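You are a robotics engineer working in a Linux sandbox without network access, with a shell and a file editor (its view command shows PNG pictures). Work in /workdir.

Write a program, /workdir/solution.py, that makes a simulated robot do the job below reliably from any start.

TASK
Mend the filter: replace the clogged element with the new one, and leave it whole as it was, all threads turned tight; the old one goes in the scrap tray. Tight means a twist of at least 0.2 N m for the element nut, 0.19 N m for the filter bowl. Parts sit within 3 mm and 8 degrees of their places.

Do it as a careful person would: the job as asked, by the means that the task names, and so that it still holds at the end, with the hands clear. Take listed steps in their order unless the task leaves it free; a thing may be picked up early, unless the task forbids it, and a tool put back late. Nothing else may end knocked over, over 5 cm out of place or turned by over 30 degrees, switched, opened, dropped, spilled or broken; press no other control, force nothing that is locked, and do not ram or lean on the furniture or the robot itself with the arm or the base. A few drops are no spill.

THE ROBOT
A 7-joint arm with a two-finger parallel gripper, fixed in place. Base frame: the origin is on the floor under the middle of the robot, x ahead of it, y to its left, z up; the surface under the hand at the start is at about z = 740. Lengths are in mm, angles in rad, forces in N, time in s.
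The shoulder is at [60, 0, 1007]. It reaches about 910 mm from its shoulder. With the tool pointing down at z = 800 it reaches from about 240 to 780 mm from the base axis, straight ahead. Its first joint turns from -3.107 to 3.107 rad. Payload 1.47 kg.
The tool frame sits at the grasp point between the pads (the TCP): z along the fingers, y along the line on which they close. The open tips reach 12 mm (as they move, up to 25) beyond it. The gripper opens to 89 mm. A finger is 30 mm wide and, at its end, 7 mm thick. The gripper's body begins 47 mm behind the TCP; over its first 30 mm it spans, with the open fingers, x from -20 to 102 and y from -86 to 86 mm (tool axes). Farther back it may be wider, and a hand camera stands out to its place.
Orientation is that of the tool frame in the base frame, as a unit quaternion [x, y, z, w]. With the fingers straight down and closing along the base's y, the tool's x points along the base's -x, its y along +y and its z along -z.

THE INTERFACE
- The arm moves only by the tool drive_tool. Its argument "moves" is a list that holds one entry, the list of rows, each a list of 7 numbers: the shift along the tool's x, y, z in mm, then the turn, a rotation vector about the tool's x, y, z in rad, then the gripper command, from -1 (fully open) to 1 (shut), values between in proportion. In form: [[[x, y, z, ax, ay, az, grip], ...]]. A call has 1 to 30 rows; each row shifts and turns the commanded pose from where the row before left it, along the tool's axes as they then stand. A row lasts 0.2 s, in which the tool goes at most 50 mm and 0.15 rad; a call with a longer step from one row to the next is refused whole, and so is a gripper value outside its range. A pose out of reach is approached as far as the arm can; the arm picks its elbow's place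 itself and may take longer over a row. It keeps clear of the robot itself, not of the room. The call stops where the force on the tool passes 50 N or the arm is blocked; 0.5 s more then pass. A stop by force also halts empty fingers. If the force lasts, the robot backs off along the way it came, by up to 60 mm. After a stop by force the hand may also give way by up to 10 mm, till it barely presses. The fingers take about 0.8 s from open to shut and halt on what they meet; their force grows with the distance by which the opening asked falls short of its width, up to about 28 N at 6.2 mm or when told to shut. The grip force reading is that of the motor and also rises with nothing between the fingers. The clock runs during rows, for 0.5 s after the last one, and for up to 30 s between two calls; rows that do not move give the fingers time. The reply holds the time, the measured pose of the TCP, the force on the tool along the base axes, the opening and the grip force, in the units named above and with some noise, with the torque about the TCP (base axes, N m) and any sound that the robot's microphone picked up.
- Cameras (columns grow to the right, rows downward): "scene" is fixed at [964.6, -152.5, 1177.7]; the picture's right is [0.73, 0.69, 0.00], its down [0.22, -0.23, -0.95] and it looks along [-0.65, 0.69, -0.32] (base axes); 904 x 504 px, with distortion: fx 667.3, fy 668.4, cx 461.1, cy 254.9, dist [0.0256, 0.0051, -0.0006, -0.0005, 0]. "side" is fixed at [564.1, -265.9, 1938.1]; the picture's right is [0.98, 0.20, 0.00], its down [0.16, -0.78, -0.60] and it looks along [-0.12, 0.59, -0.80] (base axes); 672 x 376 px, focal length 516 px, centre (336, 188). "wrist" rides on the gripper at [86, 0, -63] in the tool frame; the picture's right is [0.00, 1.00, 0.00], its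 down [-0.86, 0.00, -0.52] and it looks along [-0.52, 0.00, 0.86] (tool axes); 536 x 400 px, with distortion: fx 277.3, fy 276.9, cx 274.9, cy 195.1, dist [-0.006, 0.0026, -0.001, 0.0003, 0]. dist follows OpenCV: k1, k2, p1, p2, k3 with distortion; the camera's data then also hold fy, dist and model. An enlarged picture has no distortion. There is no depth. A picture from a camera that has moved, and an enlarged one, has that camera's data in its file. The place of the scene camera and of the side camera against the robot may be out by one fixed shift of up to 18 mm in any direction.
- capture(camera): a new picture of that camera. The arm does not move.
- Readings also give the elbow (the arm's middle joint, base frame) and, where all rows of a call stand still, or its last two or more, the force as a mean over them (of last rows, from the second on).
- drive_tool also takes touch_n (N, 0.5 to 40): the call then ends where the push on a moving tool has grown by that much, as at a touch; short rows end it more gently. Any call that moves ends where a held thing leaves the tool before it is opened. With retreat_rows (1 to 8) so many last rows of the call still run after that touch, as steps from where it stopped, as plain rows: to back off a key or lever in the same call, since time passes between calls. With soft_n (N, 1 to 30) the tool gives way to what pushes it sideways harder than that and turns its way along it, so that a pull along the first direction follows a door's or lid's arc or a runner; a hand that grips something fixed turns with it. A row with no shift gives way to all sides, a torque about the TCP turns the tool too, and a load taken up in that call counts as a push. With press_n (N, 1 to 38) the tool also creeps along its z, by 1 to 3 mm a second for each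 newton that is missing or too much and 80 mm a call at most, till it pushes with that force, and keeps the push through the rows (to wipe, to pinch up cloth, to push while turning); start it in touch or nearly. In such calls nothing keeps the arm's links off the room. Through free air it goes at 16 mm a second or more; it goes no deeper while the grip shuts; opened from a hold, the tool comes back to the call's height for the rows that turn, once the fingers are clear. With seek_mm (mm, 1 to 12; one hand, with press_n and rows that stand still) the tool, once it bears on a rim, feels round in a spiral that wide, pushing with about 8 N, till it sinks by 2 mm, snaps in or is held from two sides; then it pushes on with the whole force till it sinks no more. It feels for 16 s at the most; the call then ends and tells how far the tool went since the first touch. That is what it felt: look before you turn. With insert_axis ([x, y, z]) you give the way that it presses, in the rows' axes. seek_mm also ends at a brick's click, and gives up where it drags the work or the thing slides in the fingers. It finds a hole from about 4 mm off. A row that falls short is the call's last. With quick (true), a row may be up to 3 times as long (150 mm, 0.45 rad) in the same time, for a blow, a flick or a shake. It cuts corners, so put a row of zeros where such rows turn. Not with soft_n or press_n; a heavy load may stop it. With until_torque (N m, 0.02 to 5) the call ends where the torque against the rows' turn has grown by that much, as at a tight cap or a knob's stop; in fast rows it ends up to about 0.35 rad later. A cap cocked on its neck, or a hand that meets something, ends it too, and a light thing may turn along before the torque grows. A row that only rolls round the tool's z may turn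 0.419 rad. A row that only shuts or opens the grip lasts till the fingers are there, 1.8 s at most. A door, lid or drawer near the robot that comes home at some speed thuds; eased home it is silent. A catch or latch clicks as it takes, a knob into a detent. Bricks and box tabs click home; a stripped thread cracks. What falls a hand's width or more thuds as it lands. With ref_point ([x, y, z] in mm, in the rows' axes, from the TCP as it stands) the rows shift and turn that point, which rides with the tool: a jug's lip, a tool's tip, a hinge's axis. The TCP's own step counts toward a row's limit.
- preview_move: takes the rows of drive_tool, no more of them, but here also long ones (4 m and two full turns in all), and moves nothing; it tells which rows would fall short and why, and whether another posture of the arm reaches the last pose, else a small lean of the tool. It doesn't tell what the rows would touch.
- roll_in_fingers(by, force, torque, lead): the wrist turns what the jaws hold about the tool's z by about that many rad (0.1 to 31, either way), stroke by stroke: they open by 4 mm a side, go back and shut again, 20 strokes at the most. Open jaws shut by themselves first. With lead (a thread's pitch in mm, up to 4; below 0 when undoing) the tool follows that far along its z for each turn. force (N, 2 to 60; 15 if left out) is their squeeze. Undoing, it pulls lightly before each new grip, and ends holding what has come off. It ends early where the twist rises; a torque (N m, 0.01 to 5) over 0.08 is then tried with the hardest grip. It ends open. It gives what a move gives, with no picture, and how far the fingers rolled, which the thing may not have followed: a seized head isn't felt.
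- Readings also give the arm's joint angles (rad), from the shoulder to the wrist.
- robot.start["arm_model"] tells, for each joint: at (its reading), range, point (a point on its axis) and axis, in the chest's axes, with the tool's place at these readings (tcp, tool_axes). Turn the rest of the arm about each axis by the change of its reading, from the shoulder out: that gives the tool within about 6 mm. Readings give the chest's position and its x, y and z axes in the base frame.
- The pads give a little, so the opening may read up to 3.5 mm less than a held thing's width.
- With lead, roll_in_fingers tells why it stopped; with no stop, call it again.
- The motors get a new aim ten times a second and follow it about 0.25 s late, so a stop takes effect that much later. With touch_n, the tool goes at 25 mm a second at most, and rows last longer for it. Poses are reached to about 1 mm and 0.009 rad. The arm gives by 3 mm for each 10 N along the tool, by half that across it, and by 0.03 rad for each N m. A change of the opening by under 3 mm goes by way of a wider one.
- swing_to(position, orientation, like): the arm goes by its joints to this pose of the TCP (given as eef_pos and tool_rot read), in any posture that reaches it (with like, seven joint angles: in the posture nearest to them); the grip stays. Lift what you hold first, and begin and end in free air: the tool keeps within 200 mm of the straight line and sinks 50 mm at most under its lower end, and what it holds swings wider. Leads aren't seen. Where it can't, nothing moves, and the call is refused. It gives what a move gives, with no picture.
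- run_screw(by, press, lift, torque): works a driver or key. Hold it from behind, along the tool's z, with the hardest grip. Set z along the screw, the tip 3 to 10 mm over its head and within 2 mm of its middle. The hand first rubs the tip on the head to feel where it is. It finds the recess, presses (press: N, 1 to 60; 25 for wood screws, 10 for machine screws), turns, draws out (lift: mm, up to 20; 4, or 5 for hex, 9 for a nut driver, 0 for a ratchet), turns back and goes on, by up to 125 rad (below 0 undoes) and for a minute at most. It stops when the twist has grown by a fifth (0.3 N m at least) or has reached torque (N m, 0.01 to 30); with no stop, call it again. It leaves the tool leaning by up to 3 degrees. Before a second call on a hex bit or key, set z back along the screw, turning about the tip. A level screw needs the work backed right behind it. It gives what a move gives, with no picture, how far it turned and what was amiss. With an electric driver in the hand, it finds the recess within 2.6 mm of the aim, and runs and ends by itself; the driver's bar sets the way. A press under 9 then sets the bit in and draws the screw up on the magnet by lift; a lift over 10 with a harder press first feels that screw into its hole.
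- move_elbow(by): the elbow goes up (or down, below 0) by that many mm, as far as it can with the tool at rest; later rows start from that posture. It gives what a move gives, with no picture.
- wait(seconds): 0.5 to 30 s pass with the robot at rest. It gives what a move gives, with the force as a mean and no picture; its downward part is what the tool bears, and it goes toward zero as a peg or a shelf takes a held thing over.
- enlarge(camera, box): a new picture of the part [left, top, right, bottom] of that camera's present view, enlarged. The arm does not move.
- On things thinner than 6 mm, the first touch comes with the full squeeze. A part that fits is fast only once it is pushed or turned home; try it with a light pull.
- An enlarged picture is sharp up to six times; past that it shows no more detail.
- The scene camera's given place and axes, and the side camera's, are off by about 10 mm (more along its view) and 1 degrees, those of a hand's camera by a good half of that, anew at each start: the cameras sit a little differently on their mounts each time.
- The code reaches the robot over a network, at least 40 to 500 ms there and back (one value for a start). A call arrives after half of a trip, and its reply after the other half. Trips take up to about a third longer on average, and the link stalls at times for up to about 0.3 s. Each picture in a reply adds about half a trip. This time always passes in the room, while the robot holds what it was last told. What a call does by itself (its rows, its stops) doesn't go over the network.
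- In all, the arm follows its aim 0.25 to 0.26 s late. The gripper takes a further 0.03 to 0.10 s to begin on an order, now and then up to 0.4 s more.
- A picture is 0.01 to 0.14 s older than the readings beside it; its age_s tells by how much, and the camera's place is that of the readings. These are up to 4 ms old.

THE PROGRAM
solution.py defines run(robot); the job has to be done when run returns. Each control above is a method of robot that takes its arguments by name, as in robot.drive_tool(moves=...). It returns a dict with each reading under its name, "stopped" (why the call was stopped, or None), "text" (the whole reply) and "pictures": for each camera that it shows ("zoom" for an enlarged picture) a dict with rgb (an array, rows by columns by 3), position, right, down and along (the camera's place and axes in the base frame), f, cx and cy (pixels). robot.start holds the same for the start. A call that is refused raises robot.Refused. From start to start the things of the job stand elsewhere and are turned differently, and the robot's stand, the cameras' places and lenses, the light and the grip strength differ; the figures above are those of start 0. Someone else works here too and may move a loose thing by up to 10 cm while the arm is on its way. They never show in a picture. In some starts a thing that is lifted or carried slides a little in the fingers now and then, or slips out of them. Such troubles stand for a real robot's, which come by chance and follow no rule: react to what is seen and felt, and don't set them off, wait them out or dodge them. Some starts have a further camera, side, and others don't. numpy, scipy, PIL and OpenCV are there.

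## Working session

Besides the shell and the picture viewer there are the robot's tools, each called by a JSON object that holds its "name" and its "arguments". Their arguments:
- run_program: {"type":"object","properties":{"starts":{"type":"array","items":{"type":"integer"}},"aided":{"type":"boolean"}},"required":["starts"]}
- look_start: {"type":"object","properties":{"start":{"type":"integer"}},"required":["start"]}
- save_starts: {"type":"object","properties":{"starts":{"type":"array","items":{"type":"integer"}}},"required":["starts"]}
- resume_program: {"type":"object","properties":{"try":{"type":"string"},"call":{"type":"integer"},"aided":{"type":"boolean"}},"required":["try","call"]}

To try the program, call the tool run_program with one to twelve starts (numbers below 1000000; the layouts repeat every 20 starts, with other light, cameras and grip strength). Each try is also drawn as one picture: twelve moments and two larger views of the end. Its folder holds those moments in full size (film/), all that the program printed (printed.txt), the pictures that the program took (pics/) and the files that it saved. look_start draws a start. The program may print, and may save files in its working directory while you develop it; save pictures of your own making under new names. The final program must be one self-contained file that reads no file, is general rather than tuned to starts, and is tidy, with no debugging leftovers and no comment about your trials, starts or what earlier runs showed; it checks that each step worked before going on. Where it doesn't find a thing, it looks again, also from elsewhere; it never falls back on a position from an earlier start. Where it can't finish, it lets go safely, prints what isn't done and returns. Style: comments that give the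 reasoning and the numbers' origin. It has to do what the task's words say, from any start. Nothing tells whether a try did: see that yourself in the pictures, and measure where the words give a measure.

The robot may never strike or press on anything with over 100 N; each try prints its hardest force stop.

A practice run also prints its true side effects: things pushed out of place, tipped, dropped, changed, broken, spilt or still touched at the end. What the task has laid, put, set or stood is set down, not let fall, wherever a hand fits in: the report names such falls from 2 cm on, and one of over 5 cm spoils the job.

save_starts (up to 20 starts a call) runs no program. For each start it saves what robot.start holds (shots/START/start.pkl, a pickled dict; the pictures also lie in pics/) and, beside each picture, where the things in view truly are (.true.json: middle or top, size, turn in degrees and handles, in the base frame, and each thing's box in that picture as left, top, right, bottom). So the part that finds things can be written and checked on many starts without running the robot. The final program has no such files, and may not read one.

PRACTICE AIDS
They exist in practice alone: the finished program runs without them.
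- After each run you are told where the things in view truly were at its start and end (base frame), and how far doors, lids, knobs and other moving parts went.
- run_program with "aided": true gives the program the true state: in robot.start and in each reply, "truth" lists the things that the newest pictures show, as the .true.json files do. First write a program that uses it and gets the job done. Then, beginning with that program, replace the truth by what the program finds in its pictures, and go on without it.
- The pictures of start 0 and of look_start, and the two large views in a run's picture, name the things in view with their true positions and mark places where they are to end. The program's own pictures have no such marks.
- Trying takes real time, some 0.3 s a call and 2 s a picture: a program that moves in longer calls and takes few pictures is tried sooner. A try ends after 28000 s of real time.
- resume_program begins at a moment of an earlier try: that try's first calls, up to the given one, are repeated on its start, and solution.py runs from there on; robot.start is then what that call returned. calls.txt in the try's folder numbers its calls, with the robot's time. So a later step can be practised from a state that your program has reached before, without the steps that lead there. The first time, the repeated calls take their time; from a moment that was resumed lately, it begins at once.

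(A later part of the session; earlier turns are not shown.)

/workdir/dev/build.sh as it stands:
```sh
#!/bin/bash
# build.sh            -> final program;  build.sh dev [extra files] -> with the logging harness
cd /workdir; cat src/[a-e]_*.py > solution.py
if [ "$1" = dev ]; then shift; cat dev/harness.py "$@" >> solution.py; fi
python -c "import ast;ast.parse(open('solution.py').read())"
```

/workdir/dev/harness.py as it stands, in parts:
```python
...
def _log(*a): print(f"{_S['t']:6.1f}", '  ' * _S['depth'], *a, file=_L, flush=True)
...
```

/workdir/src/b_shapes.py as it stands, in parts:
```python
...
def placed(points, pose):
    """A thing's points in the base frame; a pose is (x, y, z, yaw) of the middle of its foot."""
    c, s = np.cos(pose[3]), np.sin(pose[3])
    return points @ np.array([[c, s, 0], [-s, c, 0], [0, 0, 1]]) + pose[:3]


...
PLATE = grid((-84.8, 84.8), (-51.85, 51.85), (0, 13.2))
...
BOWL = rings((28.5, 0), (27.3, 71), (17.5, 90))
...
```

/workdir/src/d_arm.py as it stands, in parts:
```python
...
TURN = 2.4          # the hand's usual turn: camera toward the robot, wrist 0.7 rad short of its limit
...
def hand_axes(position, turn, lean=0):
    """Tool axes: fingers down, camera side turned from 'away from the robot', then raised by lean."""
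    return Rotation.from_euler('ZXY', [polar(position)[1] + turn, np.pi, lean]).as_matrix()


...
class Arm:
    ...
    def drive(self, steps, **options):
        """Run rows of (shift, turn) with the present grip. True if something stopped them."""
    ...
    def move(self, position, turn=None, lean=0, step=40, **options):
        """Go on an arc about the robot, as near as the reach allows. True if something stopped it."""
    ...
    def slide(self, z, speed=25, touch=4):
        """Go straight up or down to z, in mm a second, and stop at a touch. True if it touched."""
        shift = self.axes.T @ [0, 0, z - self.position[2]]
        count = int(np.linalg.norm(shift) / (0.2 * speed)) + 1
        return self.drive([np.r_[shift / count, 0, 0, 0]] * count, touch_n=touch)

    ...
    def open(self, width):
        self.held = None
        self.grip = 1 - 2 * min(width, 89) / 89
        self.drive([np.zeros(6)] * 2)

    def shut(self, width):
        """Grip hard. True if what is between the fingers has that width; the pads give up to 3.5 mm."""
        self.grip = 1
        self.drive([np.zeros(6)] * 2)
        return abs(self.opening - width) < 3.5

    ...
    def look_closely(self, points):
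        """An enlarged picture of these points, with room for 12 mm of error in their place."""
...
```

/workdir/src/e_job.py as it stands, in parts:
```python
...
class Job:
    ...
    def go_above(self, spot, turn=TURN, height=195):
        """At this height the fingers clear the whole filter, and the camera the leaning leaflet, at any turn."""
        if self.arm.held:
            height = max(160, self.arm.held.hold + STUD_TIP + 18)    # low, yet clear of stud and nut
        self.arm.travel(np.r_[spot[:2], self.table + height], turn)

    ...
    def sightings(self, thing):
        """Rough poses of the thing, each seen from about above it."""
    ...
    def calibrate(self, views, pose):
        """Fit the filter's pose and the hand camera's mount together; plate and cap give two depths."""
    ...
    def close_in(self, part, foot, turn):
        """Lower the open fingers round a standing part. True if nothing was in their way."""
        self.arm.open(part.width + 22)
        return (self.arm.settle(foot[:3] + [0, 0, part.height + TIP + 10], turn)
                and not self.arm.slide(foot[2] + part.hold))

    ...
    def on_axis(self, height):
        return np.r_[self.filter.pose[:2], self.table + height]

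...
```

```bash
cd /workdir; cat > dev/x1.py <<'E'

def _experiment(robot):
    job = Job(robot); arm = job.arm; T = _S['truth']
    for t in robot.start['truth']: pass
    h = T['filter head']; job.filter.pose = np.r_[h['centre'][:2], 740, np.radians(h['yaw'])]
    pull = h['centre'][0] > 560
    for _, pose in job.sightings(job.filter):
        views = []
        for turn, shift in ((TURN, (0, 50, 0)), (TURN, (20, -50, 0)), (0.6, (0, 0, 0)), (-1.2, (0, 0, 0))):
            job.go_above(pose[:3] + hand_axes(pose, turn) @ shift, turn, height=205)
            views.append(arm.look_closely(placed(np.vstack([PLATE, BOWL + [0, 0, 34]]), pose)))
        if job.calibrate(views, pose): break
    def st(tag, pic=True):
        if pic: robot.capture(camera='scene')
        b = T['filter bowl']; _log(tag, 'p', arm.position, f'turn {arm.turn:.2f} M {arm.moment} F', _S['F'], 'op', arm.opening, 'bowl', b['centre'], b['yaw'], b['tilt'], 'head', T['filter head']['centre'][:2], T['filter head']['yaw'])
    part = job.bowl; foot = 34.2
    job.go_above(job.filter.pose); job.close_in(part, job.on_axis(foot), TURN)
    rise = 4.8 / 2 / np.pi * 2
    for k in range(6):
        arm.open(54); arm.move(job.on_axis(foot + part.hold), -TURN); arm.shut(34); st('grip')
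        if k < 3:
            arm.move(job.on_axis(foot + part.hold + rise), TURN); foot += rise; st('stroke')
            continue
        if pull: arm.drive([[0, 0, -1.5, 0, 0, 0], np.zeros(6), np.zeros(6)])
        for i in range(16):
            arm.drive([[0, 0, -0.1 / np.pi, 0, 0, -0.1]] * 3 + [np.zeros(6)] * 2); st('  step', i % 4 == 3)
        z = arm.position[2]; r = arm.slide(z + 4, speed=3, touch=4); st(f'pull {r}')
        if not r:
            arm.slide(job.table + 40 + part.hold - 3, speed=4, touch=2); st('back')
        foot = 40
E
dev/build.sh dev dev/x1.py
```

```text
(no output)
```

{"name": "run_program", "arguments": {"starts": [3,17,0,6], "aided": true}}

```text
start 3: the program ran to its end; ended at 220 s after 130 calls; force stops 0; side effects: gf bowl is still touched; picture: runs/014_start3/film.png
truly, at the start (base frame, mm): filter head middle [466.0, 45.0, 787.0], turned -71.0 degrees; new element middle [519.0, -120.0, 759.0], turned -152.0 degrees; element nut middle [466.0, 45.0, 829.0], turned -71.0 degrees; filter bowl middle [466.0, 45.0, 819.0], turned -71.0 degrees; clogged element middle [466.0, 45.0, 803.0], turned -71.0 degrees; scrap tray top [578.0, 239.0, 744.0], turned -90.0 degrees
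truly, at the end (base frame, mm): filter head middle [466.0, 45.0, 787.0], turned -71.0 degrees; new element middle [519.0, -120.0, 759.0], turned -152.0 degrees; element nut middle [466.0, 45.0, 829.0], turned -71.0 degrees; filter bowl middle [466.0, 45.0, 825.0], turned 137.0 degrees; clogged element middle [466.0, 45.0, 803.0], turned -71.0 degrees; scrap tray top [578.0, 239.0, 744.0], turned -90.0 degrees; scrap tray middle [578.0, 239.0, 755.0], turned -90.0 degrees; filter leaflet middle [732.0, -181.0, 873.0], turned -82.0 degrees

start 17: the program ran to its end; ended at 238 s after 133 calls; force stops 0; side effects: gf bowl is still touched; picture: runs/014_start17/film.png
truly, at the start (base frame, mm): filter head middle [581.0, 37.0, 787.0], turned -80.0 degrees; new element middle [561.0, -143.0, 759.0], turned 105.0 degrees; element nut middle [581.0, 37.0, 829.0], turned -80.0 degrees; filter bowl middle [581.0, 37.0, 819.0], turned -80.0 degrees; clogged element middle [581.0, 37.0, 803.0], turned -80.0 degrees; scrap tray top [578.0, 289.0, 744.0], turned -90.0 degrees; scrap tray middle [578.0, 289.0, 755.0], turned -90.0 degrees
truly, at the end (base frame, mm): filter head middle [581.0, 37.0, 787.0], turned -80.0 degrees; new element middle [561.0, -143.0, 759.0], turned 105.0 degrees; element nut middle [581.0, 37.0, 829.0], turned -80.0 degrees; filter bowl middle [581.0, 37.0, 825.0], turned 84.0 degrees; clogged element middle [581.0, 37.0, 803.0], turned -80.0 degrees; scrap tray top [578.0, 289.0, 744.0], turned -90.0 degrees; filter leaflet middle [819.0, 93.0, 873.0], turned -75.0 degrees; scrap tray middle [578.0, 289.0, 755.0], turned -90.0 degrees

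start 0: the program ran to its end; ended at 264 s after 130 calls; force stops 0; side effects: gf bowl is still touched; picture: runs/014_start0/film.png
truly, at the start (base frame, mm): filter head middle [307.0, 389.0, 787.0], turned -11.0 degrees; new element middle [578.0, 382.0, 759.0], turned 43.0 degrees; element nut middle [307.0, 389.0, 829.0], turned -11.0 degrees; filter bowl middle [307.0, 389.0, 819.0], turned -11.0 degrees; clogged element middle [307.0, 389.0, 803.0], turned -11.0 degrees; scrap tray top [240.0, 648.0, 744.0], turned -45.0 degrees; scrap tray middle [240.0, 648.0, 755.0], turned -45.0 degrees
truly, at the end (base frame, mm): filter head middle [307.0, 389.0, 787.0], turned -11.0 degrees; new element middle [578.0, 382.0, 759.0], turned 43.0 degrees; element nut middle [307.0, 389.0, 829.0], turned -11.0 degrees; filter bowl middle [307.0, 389.0, 825.0], turned -165.0 degrees; clogged element middle [307.0, 389.0, 803.0], turned -11.0 degrees; scrap tray top [240.0, 648.0, 744.0], turned -45.0 degrees; scrap tray middle [240.0, 648.0, 755.0], turned -45.0 degrees

start 6: the program ran to its end; ended at 249 s after 131 calls; force stops 0; side effects: gf bowl is still touched; picture: runs/014_start6/film.png
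truly, at the start (base frame, mm): filter head middle [567.0, -2.0, 787.0], turned -90.0 degrees; new element middle [375.0, 191.0, 759.0], turned 46.0 degrees; element nut middle [567.0, -2.0, 829.0], turned -90.0 degrees; filter bowl middle [567.0, -2.0, 819.0], turned -90.0 degrees; clogged element middle [567.0, -2.0, 803.0], turned -90.0 degrees; scrap tray top [528.0, 339.0, 744.0], turned -90.0 degrees
truly, at the end (base frame, mm): filter head middle [567.0, -2.0, 787.0], turned -89.0 degrees; new element middle [375.0, 191.0, 759.0], turned 46.0 degrees; element nut middle [567.0, -2.0, 829.0], turned -89.0 degrees; filter bowl middle [567.0, -2.0, 825.0], turned 174.0 degrees; clogged element middle [567.0, -2.0, 803.0], turned -89.0 degrees; scrap tray top [528.0, 339.0, 744.0], turned -90.0 degrees; filter leaflet middle [769.0, -17.0, 873.0], turned -96.0 degrees; scrap tray middle [528.0, 339.0, 755.0], turned -90.0 degrees
```

```bash
cd /workdir; for s in 3 17; do echo == $s; grep -E "grip|stroke|step|pull|back|!!" runs/014_start$s/log.txt | sed 's/   */ /g; s/\.0,/,/g' | cut -c1-160 | head -46; done
```

```text
== 3
 41.8 grip p [466. 44.7 875.1] turn -2.40 M 0.02 F [-1.33, 1.36, 0.84] op 33.6 bowl [466, 45, 819.0] -71.0 0 head [466, 45.0] -71.0
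 50.6 stroke p [466.4 44. 876.6] turn 2.40 M -0.03 F [-3.89, -0.09, 5.96] op 33.2 bowl [466, 45, 820.0] -159.0 0 head [466, 45.0] -71.0
 62.3 grip p [465.4 44.2 875. ] turn -2.40 M 0.02 F [-1.83, 1.18, 0.85] op 33.5 bowl [466, 45, 820.0] -159.0 0 head [466, 45.0] -71.0
 71.0 stroke p [465.5 44.9 876.6] turn 2.40 M -0.02 F [-1.26, 2.81, -4.89] op 33.5 bowl [466, 45, 822.0] 116.0 0 head [466, 45.0] -71.0
 83.3 grip p [465.3 44.2 881.6] turn -2.40 M 0.04 F [-1.68, 0.77, 0.52] op 33.8 bowl [466, 45, 822.0] 116.0 0 head [466, 45.0] -71.0
 92.1 stroke p [465.5 45. 883.5] turn 2.40 M -0.06 F [-8.71, -0.53, 14.71] op 33.8 bowl [466, 45, 823.0] 31.0 0 head [466, 45.0] -71.0
 104.1 grip p [466.3 45.1 877.4] turn -2.41 M 0.0 F [-2.46, 1.03, 5.49] op 33.8 bowl [466, 45, 823.0] 32.0 0 head [466, 45.0] -71.0
 105.8 step p [466.1 45.2 877.5] turn -2.11 M -0.02 F [-4.8, 1.92, 7.2] op 33.8 bowl [466, 45, 824.0] 49.0 0 head [466, 45.0] -71.0
 107.4 step p [466. 45.3 877.6] turn -1.81 M -0.07 F [-5.11, 1.82, 7.58] op 33.8 bowl [466, 45, 824.0] 66.0 0 head [466, 45.0] -71.0
 109.0 step p [465.8 45.3 877.7] turn -1.51 M -0.03 F [-4.66, 2.1, 7.2] op 33.8 bowl [466, 45, 824.0] 83.0 0 head [466, 45.0] -71.0
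 110.5 step p [465.5 45.2 878. ] turn -1.21 M -0.06 F [-4.63, 1.78, 7.17] op 33.8 bowl [466, 45, 824.0] 101.0 0 head [466, 45.0] -71.0
 112.3 step p [465.3 45.1 878.1] turn -0.91 M -0.05 F [-4.78, 1.91, 7.31] op 33.8 bowl [466, 45, 824.0] 118.0 0 head [466, 45.0] -71.0
 113.8 step p [465.3 45. 878.1] turn -0.61 M -0.02 F [-8.8, 0.57, 11.45] op 33.8 bowl [466, 45, 824.0] 135.0 0 head [466, 45.0] -71.0
 115.4 step p [465.2 44.8 878.2] turn -0.31 M -0.02 F [-6.86, 0.58, 10.56] op 33.8 bowl [466, 45, 824.0] 153.0 0 head [466, 45.0] -71.0
 117.0 step p [465.2 44.4 878.3] turn -0.01 M -0.11 F [-7.7, -0.13, 11.11] op 33.8 bowl [466, 45, 824.0] 170.0 0 head [466, 45.0] -71.0
 118.8 step p [465.3 44.2 878.4] turn 0.29 M 0.0 F [-7.82, 0.23, 10.86] op 33.8 bowl [466, 45, 824.0] -173.0 0 head [466, 45.0] -71.0
 120.3 step p [465.4 44. 878.5] turn 0.59 M -0.07 F [-8.29, -0.33, 11.1] op 33.8 bowl [466, 45, 824.0] -156.0 0 head [466, 45.0] -71.0
 121.9 step p [465.5 43.8 878.4] turn 0.89 M -0.03 F [-7.53, -0.46, 11.23] op 33.8 bowl [466, 45, 824.0] -139.0 0 head [466, 45.0] -71.0
 123.5 step p [465.7 43.8 878.5] turn 1.19 M -0.06 F [-6.18, -0.33, 10.62] op 33.8 bowl [466, 45, 825.0] -122.0 0 head [466, 45.0] -71.0
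 125.2 step p [465.9 43.7 878.6] turn 1.49 M -0.04 F [-6.1, -0.8, 10.55] op 33.8 bowl [466, 45, 825.0] -104.0 0 head [466, 45.0] -71.0
 126.8 step p [466.4 43.7 878.8] turn 1.79 M -0.01 F [-6.93, -0.73, 11.02] op 33.8 bowl [466, 45, 825.0] -87.0 0 head [466, 45.0] -71.0
 128.4 step p [467. 44.2 878.9] turn 2.09 M -0.02 F [-3.52, -0.91, 9.9] op 33.8 bowl [466, 45, 825.0] -70.0 0 head [466, 45.0] -71.0
 130.0 step p [467. 44.4 878.8] turn 2.39 M -0.02 F [-2.9, -1.35, 9.56] op 33.8 bowl [466, 45, 825.0] -53.0 0 head [466, 45.0] -71.0
 132.3 pull False p [466.7 44. 878.8] turn 2.39 M -0.02 F [0, -0.5, 0.4] op 33.8 bowl [466, 45, 825.0] -53.0 0 head [466, 45.0] -71.0
 134.6 back p [466.8 44. 878.8] turn 2.39 M 0.02 F [0.33, -0.01, 0.28] op 33.8 bowl [466, 45, 825.0] -53.0 0 head [466, 45.0] -71.0
 145.9 grip p [466.3 43.3 882.1] turn -2.40 M -0.02 F [0.01, 0.17, 0.18] op 33.2 bowl [467, 44, 825.0] -52.0 1 head [466, 45.0] -71.0
 147.7 step p [466.3 43.3 882.1] turn -2.10 M 0.01 F [-0.02, -0.13, -0.08] op 33.2 bowl [466, 44, 825.0] -35.0 1 head [466, 45.0] -71.0
 149.3 step p [466. 43.7 882.1] turn -1.80 M -0.03 F [0.29, -0.07, 0.11] op 33.2 bowl [466, 45, 825.0] -18.0 1 head [466, 45.0] -71.0
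 150.9 step p [466.2 43.8 882.1] turn -1.50 M 0.01 F [0.01, -0.15, 0.19] op 33.2 bowl [466, 45, 825.0] 0.0 0 head [466, 45.0] -71.0
 152.5 step p [466.1 43.6 882.1] turn -1.20 M 0.02 F [0.84, 1.26, -0.29] op 33.2 bowl [466, 45, 825.0] 17.0 0 head [466, 45.0] -71.0
 154.2 step p [466.2 43.9 882.1] turn -0.90 M -0.01 F [0.96, 1.18, -0.17] op 33.2 bowl [466, 45, 825.0] 34.0 0 head [466, 45.0] -71.0
 155.8 step p [466.1 43.8 882.1] turn -0.59 M -0.01 F [1.06, 1.04, -0.06] op 33.2 bowl [466, 44, 825.0] 51.0 0 head [466, 45.0] -71.0
 157.3 step p [466. 44.3 882.3] turn -0.30 M 0.0 F [0.83, 1.14, 0.01] op 33.2 bowl [465, 44, 825.0] 68.0 1 head [466, 45.0] -71.0
 158.9 step p [466.3 44. 882.2] turn 0.01 M 0.03 F [-0.45, 2.6, 0.19] op 33.2 bowl [466, 44, 825.0] 86.0 1 head [466, 45.0] -71.0
 160.7 step p [465.9 44.6 882.3] turn 0.30 M 0.0 F [0.15, 0.71, 0.0] op 33.2 bowl [465, 44, 825.0] 103.0 1 head [466, 45.0] -71.0
 162.2 step p [466.1 44.6 882.3] turn 0.60 M 0.01 F [-0.38, 0.14, -0.07] op 33.2 bowl [466, 44, 825.0] 120.0 1 head [466, 45.0] -71.0
 163.8 step p [466.2 44.3 882.3] turn 0.90 M 0.01 F [-1.37, 1.1, 0.23] op 33.2 bowl [466, 44, 825.0] 137.0 1 head [466, 45.0] -71.0
 165.4 step p [466. 44.1 882.4] turn 1.20 M 0.01 F [-1.11, 0.74, -0.03] op 33.2 bowl [466, 44, 825.0] 154.0 1 head [466, 45.0] -71.0
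 167.1 step p [466. 44.1 882.4] turn 1.50 M -0.03 F [-0.92, 0.52, 0.36] op 33.2 bowl [466, 44, 825.0] 172.0 1 head [466, 45.0] -71.0
 168.7 step p [465.9 44. 882.4] turn 1.81 M 0.02 F [-0.12, 0.39, 0.14] op 33.2 bowl [466, 44, 825.0] -171.0 1 head [466, 45.0] -71.0
 170.3 step p [465.8 43.5 882.4] turn 2.10 M 0.02 F [-1.22, 1.27, 0.17] op 33.2 bowl [466, 44, 825.0] -154.0 1 head [466, 45.0] -71.0
 171.9 step p [465.9 43.8 882.3] turn 2.41 M -0.01 F [-0.23, 0.17, 0.19] op 33.2 bowl [467, 44, 825.0] -137.0 1 head [466, 45.0] -71.0
 174.0 pull False p [465.9 43.6 886. ] turn 2.40 M -0.01 F [-0.5, 0.2, -1.1] op 33.2 bowl [467, 44, 829.0] -137.0 1 head [466, 45.0] -71.0
 177.2 back p [466.1 43.5 882.5] turn 2.40 M 0.02 F [-0.08, -0.01, -0.25] op 33.2 bowl [466, 44, 825.0] -137.0 1 head [466, 45.0] -71.0
 188.7 grip p [466.3 44.4 882.2] turn -2.40 M 0.0 F [0.15, 0.03, -0.12] op 33.9 bowl [466, 44, 825.0] -137.0 0 head [466, 45.0] -71.0
 190.4 step p [466.3 44.3 882.2] turn -2.10 M 0.03 F [-0.15, 0.15, 0.2] op 33.9 bowl [466, 44, 825.0] -120.0 0 head [466, 45.0] -71.0
== 17
 43.5 grip p [580.4 36.3 875.2] turn -2.40 M 0.04 F [-1.45, 0.6, 0.32] op 33.7 bowl [581, 37, 819.0] -80.0 0 head [581, 37.0] -80.0
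 52.5 stroke p [580.3 37.1 876.7] turn 2.40 M -0.05 F [-1.07, 2.6, 0.78] op 33.7 bowl [581, 37, 820.0] -165.0 0 head [581, 37.0] -80.0
 64.2 grip p [580.7 36.4 876. ] turn -2.40 M -0.04 F [-1.96, 0.4, 0.84] op 33.5 bowl [581, 37, 820.0] -165.0 0 head [581, 37.0] -80.0
 73.2 stroke p [580.4 36.8 877.6] turn 2.40 M -0.01 F [0.68, 3.28, -3.52] op 33.5 bowl [581, 37, 822.0] 110.0 0 head [581, 37.0] -80.0
 85.3 grip p [580.3 36. 878.7] turn -2.41 M 0.03 F [-0.8, 0.44, 0.59] op 33.8 bowl [581, 37, 822.0] 110.0 0 head [581, 37.0] -80.0
 94.3 stroke p [580.4 36.8 880.3] turn 2.40 M -0.04 F [-1.7, 3.08, 2.03] op 33.8 bowl [581, 37, 823.0] 26.0 0 head [581, 37.0] -80.0
 106.8 grip p [580.5 36.1 878.9] turn -2.41 M 0.02 F [-1.73, 0.64, 0.66] op 34.0 bowl [581, 37, 823.0] 25.0 0 head [581, 37.0] -80.0
 109.9 step p [580.7 36.1 879. ] turn -2.11 M -0.06 F [-1.01, -1.42, -5.18] op 34.0 bowl [581, 37, 824.0] 43.0 0 head [581, 37.0] -80.0
 111.6 step p [581. 36. 879.1] turn -1.81 M -0.02 F [-3.99, -0.14, -0.24] op 34.0 bowl [581, 37, 824.0] 60.0 0 head [581, 37.0] -80.0
 114.0 step p [581.1 36. 879.2] turn -1.51 M 0.04 F [-0.33, -0.32, -0.54] op 34.0 bowl [581, 37, 824.0] 77.0 0 head [581, 37.0] -80.0
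 115.7 step p [581.2 36.1 879.3] turn -1.21 M 0.01 F [0.93, -0.11, -2.81] op 34.0 bowl [581, 37, 824.0] 94.0 0 head [581, 37.0] -80.0
 117.6 step p [581.3 36.2 879.4] turn -0.91 M -0.01 F [0.34, -0.24, -2.89] op 34.0 bowl [581, 37, 824.0] 111.0 0 head [581, 37.0] -80.0
 119.3 step p [581.4 36.3 879.5] turn -0.61 M -0.02 F [0.42, 0.35, -2.7] op 34.0 bowl [581, 37, 824.0] 129.0 0 head [581, 37.0] -80.0
 120.9 step p [581.6 36.5 879.6] turn -0.31 M 0.02 F [1.09, 2.16, -3.12] op 34.0 bowl [581, 37, 824.0] 146.0 0 head [581, 37.0] -80.0
 122.6 step p [581.6 36.7 879.7] turn -0.01 M -0.02 F [1.62, 3.49, -1.49] op 34.0 bowl [581, 37, 824.0] 163.0 0 head [581, 37.0] -80.0
 124.5 step p [581.6 36.7 880.1] turn 0.29 M -0.04 F [2.41, 3.54, -3.52] op 34.0 bowl [581, 37, 824.0] -180.0 0 head [581, 37.0] -80.0
 126.2 step p [581.5 36.9 880.1] turn 0.59 M -0.07 F [1.32, 2.7, -2.85] op 34.0 bowl [581, 37, 824.0] -163.0 0 head [581, 37.0] -80.0
 127.8 step p [581.4 37.1 880.2] turn 0.89 M -0.02 F [-0.99, 3.46, -1.76] op 34.0 bowl [581, 37, 824.0] -145.0 0 head [581, 37.0] -80.0
 129.5 step p [581.1 37.2 880.3] turn 1.19 M -0.02 F [0.11, 3.2, -0.72] op 34.0 bowl [581, 37, 825.0] -128.0 0 head [581, 37.0] -80.0
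 131.4 step p [581. 37.4 880.1] turn 1.50 M -0.03 F [-1.53, 2.75, -1.79] op 34.0 bowl [581, 37, 825.0] -111.0 0 head [581, 37.0] -80.0
 133.0 step p [580.8 37.4 880.2] turn 1.79 M -0.06 F [-2.6, 2.9, -0.35] op 34.0 bowl [581, 37, 825.0] -94.0 0 head [581, 37.0] -80.0
 135.4 step p [582. 35.5 881.3] turn 2.10 M -0.03 F [0.5, -0.44, -0.32] op 34.0 bowl [582, 36, 826.0] -76.0 2 head [581, 37.0] -80.0
 137.1 step p [580.1 36.7 880.4] turn 2.39 M 0.02 F [1.73, 0.95, 0.02] op 34.0 bowl [581, 36, 825.0] -59.0 0 head [581, 37.0] -80.0
 139.4 pull False p [581.2 36. 884.4] turn 2.39 M -0.03 F [-0.2, 0.5, 0.5] op 34.0 bowl [582, 35, 829.0] -59.0 0 head [581, 37.0] -80.0
 143.3 back p [580.8 36.6 880.6] turn 2.39 M -0.02 F [-0.28, 0.01, 0.43] op 34.0 bowl [581, 36, 825.0] -59.0 0 head [581, 37.0] -80.0
 155.2 grip p [581.3 36.2 879.6] turn -2.40 M -0.01 F [0.1, -0.17, 0.1] op 33.6 bowl [581, 36, 825.0] -59.0 0 head [581, 37.0] -80.0
 158.4 step p [580.5 36.3 881.1] turn -2.10 M -0.01 F [0.26, 1.32, -0.59] op 33.6 bowl [581, 36, 826.0] -42.0 0 head [581, 37.0] -80.0
 160.1 step p [581. 36.6 880.8] turn -1.80 M -0.05 F [-0.55, -1.1, -1.03] op 33.6 bowl [581, 37, 826.0] -25.0 1 head [581, 37.0] -80.0
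 161.8 step p [580.8 36.5 881.2] turn -1.50 M -0.02 F [0.51, -0.21, -1.06] op 33.6 bowl [581, 36, 826.0] -7.0 0 head [581, 37.0] -80.0
 163.4 step p [581. 36.5 881.3] turn -1.20 M 0.01 F [-0.09, -0.03, -0.72] op 33.6 bowl [581, 37, 827.0] 10.0 0 head [581, 37.0] -80.0
 165.3 step p [580.9 35.8 880.9] turn -0.89 M -0.07 F [-0.2, -0.1, -0.82] op 33.6 bowl [581, 36, 826.0] 27.0 0 head [581, 37.0] -80.0
 167.0 step p [579.9 36.4 881.1] turn -0.60 M 0.0 F [0.24, 0, -0.83] op 33.6 bowl [581, 37, 826.0] 45.0 1 head [581, 37.0] -80.0
 168.7 step p [580.1 36.9 881.1] turn -0.30 M -0.02 F [-0.32, -1.41, -0.76] op 33.6 bowl [581, 37, 826.0] 62.0 0 head [581, 37.0] -80.0
 170.4 step p [580. 36.5 880.9] turn -0.00 M 0.05 F [-0.41, -1.34, -1.22] op 33.6 bowl [581, 37, 826.0] 79.0 1 head [581, 37.0] -80.0
 172.3 step p [580.3 36.5 881. ] turn 0.30 M 0.0 F [-0.42, -1.73, -0.88] op 33.6 bowl [581, 37, 826.0] 96.0 0 head [581, 37.0] -80.0
 174.0 step p [580.4 36.2 879.9] turn 0.60 M -0.01 F [0.66, -0.55, -0.65] op 33.6 bowl [581, 37, 825.0] 114.0 0 head [581, 37.0] -80.0
 175.7 step p [581.6 36.7 880.2] turn 0.90 M 0.01 F [-0.04, -1.38, -0.9] op 33.6 bowl [581, 37, 825.0] 131.0 0 head [581, 37.0] -80.0
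 177.4 step p [580.1 37.4 880.9] turn 1.20 M -0.01 F [1.23, 0.48, -0.49] op 33.6 bowl [580, 37, 826.0] 148.0 1 head [581, 37.0] -80.0
 179.3 step p [581.1 36.4 882.1] turn 1.50 M 0.01 F [-0.89, 0.87, -0.9] op 33.6 bowl [581, 37, 827.0] 166.0 0 head [581, 37.0] -80.0
 181.0 step p [580.8 35.8 881. ] turn 1.81 M 0.0 F [-0.64, 0.35, -1.13] op 33.6 bowl [581, 36, 826.0] -177.0 0 head [581, 37.0] -80.0
 182.7 step p [580.7 35.8 881.9] turn 2.11 M 0.0 F [0.16, 0.09, -1.02] op 33.6 bowl [581, 36, 826.0] -160.0 0 head [581, 37.0] -80.0
 184.4 step p [580.9 36.6 880.5] turn 2.40 M 0.02 F [0.06, -0.04, -0.44] op 33.6 bowl [581, 37, 825.0] -143.0 0 head [581, 37.0] -80.0
 186.7 pull False p [580. 37.1 885.2] turn 2.40 M 0.0 F [0.1, 0.4, -1.1] op 33.6 bowl [580, 37, 830.0] -143.0 0 head [581, 37.0] -80.0
 190.3 back p [580.9 36.3 880.1] turn 2.40 M -0.02 F [2.57, 0.85, -1.16] op 33.6 bowl [581, 37, 825.0] -143.0 0 head [581, 37.0] -80.0
 202.3 grip p [580.5 36.3 880.5] turn -2.39 M 0.01 F [-0.56, 0.14, 0.22] op 33.6 bowl [581, 37, 825.0] -143.0 0 head [581, 37.0] -80.0
 205.4 step p [580.3 35.3 880.8] turn -2.11 M -0.44 F [-1.28, -1.71, -0.2] op 33.8 bowl [581, 37, 825.0] -140.0 0 head [581, 37.0] -80.0
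```

```bash
cd /workdir; grep -E "grip|stroke|step|pull|back|!!" runs/014_start17/log.txt | sed 's/   */ /g; s/\.0,/,/g; s/head.*//' | cut -c1-160 | tail -19; for s in 0 6 3; do echo == $s; grep -E "grip|stroke|step|pull|back|!!" runs/014_start$s/log.txt | sed 's/   */ /g; s/\.0,/,/g; s/head.*//' | awk '/pull|back|grip|!!/ || /M -0\.[1-9]/' | cut -c1-160; done; grep -h "commanded" runs/*/printed.txt | cut -c1-400 | head -3
```

```text
 202.3 grip p [580.5 36.3 880.5] turn -2.39 M 0.01 F [-0.56, 0.14, 0.22] op 33.6 bowl [581, 37, 825.0] -143.0 0 
 205.4 step p [580.3 35.3 880.8] turn -2.11 M -0.44 F [-1.28, -1.71, -0.2] op 33.8 bowl [581, 37, 825.0] -140.0 0 
 207.1 step p [581. 37.7 881. ] turn -1.81 M -0.57 F [-1.92, 1.87, -0.83] op 33.8 bowl [581, 37, 825.0] -140.0 0 
 209.5 step p [580.9 35.8 881.6] turn -1.50 M -0.01 F [0.57, 0.67, -0.82] op 33.8 bowl [581, 36, 825.0] -140.0 0 
 211.2 step p [581.1 35.5 882.6] turn -1.19 M -0.02 F [0.13, -0.15, -1.02] op 33.8 bowl [581, 36, 826.0] -122.0 0 
 213.1 step p [581.3 36.4 882.3] turn -0.90 M 0.05 F [0.55, -0.48, -0.98] op 33.8 bowl [581, 37, 826.0] -105.0 0 
 214.8 step p [581.5 36. 882.8] turn -0.59 M -0.02 F [1.08, 0.58, -1.15] op 33.8 bowl [581, 36, 826.0] -88.0 0 
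 216.4 step p [582.1 36. 882.6] turn -0.29 M 0.04 F [0.18, -0.17, -0.85] op 33.8 bowl [581, 36, 826.0] -71.0 0 
 218.1 step p [582. 36.3 882.4] turn 0.01 M -0.02 F [-0.05, 0.33, -0.64] op 33.8 bowl [581, 36, 826.0] -54.0 0 
 220.0 step p [581.7 36.5 882.4] turn 0.31 M 0.03 F [0.43, 1.87, -0.62] op 33.8 bowl [581, 36, 826.0] -36.0 0 
 221.7 step p [580.8 36.7 883.1] turn 0.60 M 0.01 F [0.6, 0.6, -1.03] op 33.8 bowl [581, 36, 827.0] -19.0 0 
 223.3 step p [581.7 36.3 882.2] turn 0.90 M -0.02 F [-0.16, 0.5, -0.8] op 33.8 bowl [581, 36, 826.0] -2.0 0 
 225.1 step p [581.5 36.2 882.1] turn 1.21 M 0.02 F [0.42, 1.04, -0.7] op 33.8 bowl [581, 36, 826.0] 15.0 0 
 227.0 step p [581.2 36.2 881.9] turn 1.51 M 0.0 F [0.03, 1.22, -0.74] op 33.8 bowl [581, 36, 825.0] 33.0 1 
 228.6 step p [581. 36.5 882.5] turn 1.81 M -0.01 F [0.68, 1.48, -0.56] op 33.8 bowl [581, 36, 826.0] 50.0 0 
 230.3 step p [581. 36.3 882.8] turn 2.11 M 0.02 F [0.43, 1.18, -0.52] op 33.8 bowl [581, 36, 826.0] 67.0 1 
 232.0 step p [581. 36.3 881.8] turn 2.41 M -0.01 F [1.25, 1.21, -0.75] op 33.8 bowl [581, 36, 825.0] 84.0 1 
 234.3 pull False p [581.4 36.7 886.6] turn 2.41 M 0.02 F [0.2, 0.1, -1.5] op 33.8 bowl [581, 36, 830.0] 84.0 1 
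 237.7 back p [580.2 37. 881.2] turn 2.41 M -0.02 F [-2.3, 0.66, 0.94] op 33.8 bowl [581, 37, 825.0] 84.0 0 
== 0
 47.4 grip p [306.7 389.2 875.5] turn -2.40 M 0.02 F [-1.55, -0.93, 1.03] op 34.0 bowl [307, 389, 819.0] -11.0 0 
 70.6 grip p [306.7 389.2 876.5] turn -2.40 M 0.01 F [-1.62, -0.5, 0.82] op 33.6 bowl [307, 389, 820.0] -96.0 0 
 93.7 grip p [306.8 388.4 879.5] turn -2.39 M 0.03 F [-1.53, -0.73, 0.62] op 33.3 bowl [307, 389, 822.0] 178.0 0 
 117.2 grip p [306.7 388.8 879.6] turn -2.41 M -0.02 F [-1.3, -1.12, 0.74] op 33.7 bowl [307, 389, 823.0] 93.0 0 
 153.0 pull False p [307.4 388.9 883.2] turn 2.39 M 0.02 F [0.7, 0.3, -0.7] op 33.7 bowl [307, 389, 827.0] 7.0 1 
 156.7 back p [307.4 389.5 881.3] turn 2.39 M 0.0 F [-0.27, -0.07, 0.55] op 33.7 bowl [308, 389, 825.0] 7.0 1 
 169.7 grip p [307.2 389.5 882.6] turn -2.40 M 0.0 F [0.05, -0.03, -0.24] op 33.9 bowl [307, 389, 825.0] 6.0 0 
 205.6 pull False p [307.1 389.8 885.2] turn 2.40 M -0.01 F [-0.4, 0.6, -1.0] op 33.9 bowl [307, 390, 827.0] -79.0 0 
 209.5 back p [307.2 388.8 882.9] turn 2.40 M -0.01 F [-0.24, 0.32, -0.32] op 33.9 bowl [307, 389, 825.0] -79.0 0 
 222.8 grip p [307.5 388.9 879.8] turn -2.39 M 0.01 F [0.19, 0.26, 0.1] op 34.3 bowl [307, 389, 825.0] -80.0 0 
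 258.7 pull False p [306.7 388.4 883. ] turn 2.40 M -0.03 F [0.4, 0.2, -1.2] op 34.3 bowl [307, 388, 828.0] -165.0 0 
 263.2 back p [307.4 389.2 879.8] turn 2.40 M -0.03 F [-0.15, 0.1, -0.21] op 34.3 bowl [307, 389, 825.0] -165.0 0 
== 6
 46.4 grip p [566.8 -1.8 875.6] turn -2.40 M 0.0 F [-1.62, 1, 0.77] op 34.3 bowl [567, -2, 819.0] -90.0 0 
 68.2 grip p [567.1 -1.3 875.4] turn -2.40 M 0.03 F [-1.45, 0.88, 0.56] op 33.6 bowl [567, -2, 820.0] -174.0 0 
 90.4 grip p [566.8 -1.8 879. ] turn -2.41 M 0.01 F [-0.27, 0.35, -0.11] op 33.7 bowl [567, -2, 822.0] 101.0 0 
 99.7 stroke p [566.7 -2.2 880.4] turn 2.40 M -0.1 F [-0.22, 0.43, 3.19] op 33.7 bowl [567, -2, 823.0] 16.0 0 
 112.2 grip p [566.8 -1.8 879.4] turn -2.40 M 0.0 F [-0.87, 0.58, 0.26] op 33.9 bowl [567, -2, 823.0] 16.0 0 
 147.6 pull False p [566.2 -1.9 885.3] turn 2.40 M 0.02 F [-0.3, -0.3, -1.0] op 33.9 bowl [566, -2, 829.0] -69.0 0 
 151.2 back p [566.4 -1.9 881. ] turn 2.40 M 0.01 F [-0.17, 0.35, -0.77] op 33.9 bowl [567, -2, 825.0] -69.0 0 
 163.6 grip p [567. -1.8 880.7] turn -2.40 M -0.03 F [-1.37, 0.69, 0.42] op 33.9 bowl [567, -2, 825.0] -69.0 0 
 167.3 step p [566.7 -1.7 880.9] turn -2.12 M -0.51 F [-0.48, 0.82, -2.52] op 33.5 bowl [567, -2, 825.0] -67.0 0 
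 169.1 step p [566.8 -1.3 881.2] turn -1.81 M -0.24 F [-0.58, 2.03, -2.68] op 33.5 bowl [567, -2, 825.0] -67.0 0 
 170.8 step p [566.7 -2.2 881.5] turn -1.51 M -0.44 F [-2.03, 0.71, -2.41] op 34.0 bowl [567, -2, 825.0] -67.0 0 
 172.6 step p [566.6 -1.6 882.1] turn -1.22 M -0.57 F [-2.89, 0.38, -2.32] op 34.0 bowl [567, -2, 825.0] -67.0 0 
 174.8 step p [567.2 -2.5 882.1] turn -0.92 M -0.6 F [-3.73, -0.29, -0.33] op 33.8 bowl [567, -2, 825.0] -67.0 0 
 176.5 step p [567.2 -2.3 882.2] turn -0.60 M -0.3 F [-0.84, -0.71, -0.52] op 33.8 bowl [567, -2, 825.0] -67.0 0 
 178.3 step p [566.9 -2.1 882.3] turn -0.31 M -0.43 F [0.55, -0.24, -2.14] op 34.1 bowl [567, -2, 825.0] -67.0 0 
 180.1 step p [567.6 -2. 882.4] turn -0.01 M -0.52 F [0.37, 0.42, -0.07] op 34.1 bowl [567, -2, 825.0] -67.0 0 
 182.2 step p [567.5 -1.7 882.2] turn 0.29 M -0.71 F [1.35, 1.75, -0.43] op 33.5 bowl [567, -2, 825.0] -67.0 0 
 184.0 step p [566.6 -1.7 882.4] turn 0.59 M -0.34 F [-0.69, 0.64, 0.48] op 33.1 bowl [567, -2, 825.0] -67.0 0 
 185.8 step p [566.3 -2.1 882.4] turn 0.89 M -0.47 F [-0.47, 0.17, 0.27] op 33.8 bowl [567, -2, 825.0] -67.0 0 
 187.5 step p [566.6 -1.6 882.4] turn 1.19 M -0.53 F [-0.51, 0.68, 0.16] op 34.0 bowl [567, -2, 825.0] -67.0 0 
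 189.7 step p [566.5 -1.7 882.4] turn 1.48 M -0.62 F [-1.76, 0.65, 0.64] op 33.7 bowl [567, -2, 825.0] -67.0 0 
 191.4 step p [566.9 -2.7 882.3] turn 1.79 M -0.46 F [-0.59, 0.28, -0.2] op 32.9 bowl [567, -2, 825.0] -67.0 0 
 193.2 step p [566.7 -1.9 882.4] turn 2.09 M -0.28 F [0.01, 0.39, -0.09] op 33.6 bowl [567, -2, 825.0] -67.0 0 
 195.0 step p [566.8 -2. 882.4] turn 2.39 M -0.46 F [-0.59, 0.42, 0.66] op 34.2 bowl [567, -2, 825.0] -67.0 0 
 198.2 pull True p [566.8 -2. 882.4] turn 2.39 M -0.23 F [-0.13, 0.38, -0.7] op 34.2 bowl [567, -2, 825.0] -67.0 0 
 210.5 grip p [566.8 -1.9 882.7] turn -2.41 M 0.0 F [-0.73, 0.53, 0.39] op 34.2 bowl [567, -2, 825.0] -67.0 0 
 214.0 step p [566.8 -1.6 883.1] turn -2.12 M -0.52 F [-0.63, 0.61, -0.81] op 33.1 bowl [567, -2, 825.0] -67.0 0 
 244.4 pull False p [566.6 -1.8 887.7] turn 2.40 M 0.01 F [0.3, 0.1, -0.1] op 33.7 bowl [566, -2, 829.0] 174.0 0 
 248.5 back p [567.2 -1.8 883.4] turn 2.40 M 0.01 F [0.3, 0.24, 0.35] op 33.7 bowl [567, -2, 825.0] 174.0 0 
== 3
 41.8 grip p [466. 44.7 875.1] turn -2.40 M 0.02 F [-1.33, 1.36, 0.84] op 33.6 bowl [466, 45, 819.0] -71.0 0 
 62.3 grip p [465.4 44.2 875. ] turn -2.40 M 0.02 F [-1.83, 1.18, 0.85] op 33.5 bowl [466, 45, 820.0] -159.0 0 
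 83.3 grip p [465.3 44.2 881.6] turn -2.40 M 0.04 F [-1.68, 0.77, 0.52] op 33.8 bowl [466, 45, 822.0] 116.0 0 
 104.1 grip p [466.3 45.1 877.4] turn -2.41 M 0.0 F [-2.46, 1.03, 5.49] op 33.8 bowl [466, 45, 823.0] 32.0 0 
 117.0 step p [465.2 44.4 878.3] turn -0.01 M -0.11 F [-7.7, -0.13, 11.11] op 33.8 bowl [466, 45, 824.0] 170.0 0 
 132.3 pull False p [466.7 44. 878.8] turn 2.39 M -0.02 F [0, -0.5, 0.4] op 33.8 bowl [466, 45, 825.0] -53.0 0 
 134.6 back p [466.8 44. 878.8] turn 2.39 M 0.02 F [0.33, -0.01, 0.28] op 33.8 bowl [466, 45, 825.0] -53.0 0 
 145.9 grip p [466.3 43.3 882.1] turn -2.40 M -0.02 F [0.01, 0.17, 0.18] op 33.2 bowl [467, 44, 825.0] -52.0 1 
 174.0 pull False p [465.9 43.6 886. ] turn 2.40 M -0.01 F [-0.5, 0.2, -1.1] op 33.2 bowl [467, 44, 829.0] -137.0 1 
 177.2 back p [466.1 43.5 882.5] turn 2.40 M 0.02 F [-0.08, -0.01, -0.25] op 33.2 bowl [466, 44, 825.0] -137.0 1 
 188.7 grip p [466.3 44.4 882.2] turn -2.40 M 0.0 F [0.15, 0.03, -0.12] op 33.9 bowl [466, 44, 825.0] -137.0 0 
 216.7 pull False p [466.3 44.4 885.9] turn 2.40 M 0.01 F [-0.4, 0.6, 0.1] op 33.9 bowl [466, 45, 828.0] 137.0 0 
 219.9 back p [466.5 44.3 882.4] turn 2.40 M 0.0 F [-0.21, -0.13, 0.07] op 33.9 bowl [466, 45, 825.0] 137.0 0 
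touch89 t=8.7 p=[331.1 249.4 752.4] yaw=2.616 tilt=[-3.86  1.04] F=[-0.7, -0.1, 0.8] M=[0.04, -0.03, 0.01] op=89.0 gf=0.1 q7=-1.81 st=stopped in row 18: the force on the tool changed by as much as was asked; the commanded pose now lies on the row's line, as far along as the tool got ["stopped in row 18: the force on the tool changed by as much as was asked; the commanded pose now lies on the row's
touch60 t=14.4 p=[330.  249.9 761.2] yaw=2.618 tilt=[6.31 0.38] F=[1.1, 0.1, 0.9] M=[-0.01, 0.0, -0.01] op=60.0 gf=0.7 q7=-1.808 st=stopped in row 11: the force on the tool changed by as much as was asked; the commanded pose now lies on the row's line, as far along as the tool got ["stopped in row 11: the force on the tool changed by as much as was asked; the commanded pose now lies on the row's l
touch30 t=19.7 p=[329.8 249.9 765. ] yaw=2.618 tilt=[-1.93  0.52] F=[0.7, 1.1, -0.4] M=[0.02, -0.02, 0.04] op=29.8 gf=0.0 q7=-1.829 st=stopped in row 9: the force on the tool changed by as much as was asked; the commanded pose now lies on the row's line, as far along as the tool got ["stopped in row 9: the force on the tool changed by as much as was asked; the commanded pose now lies on the row's 
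```

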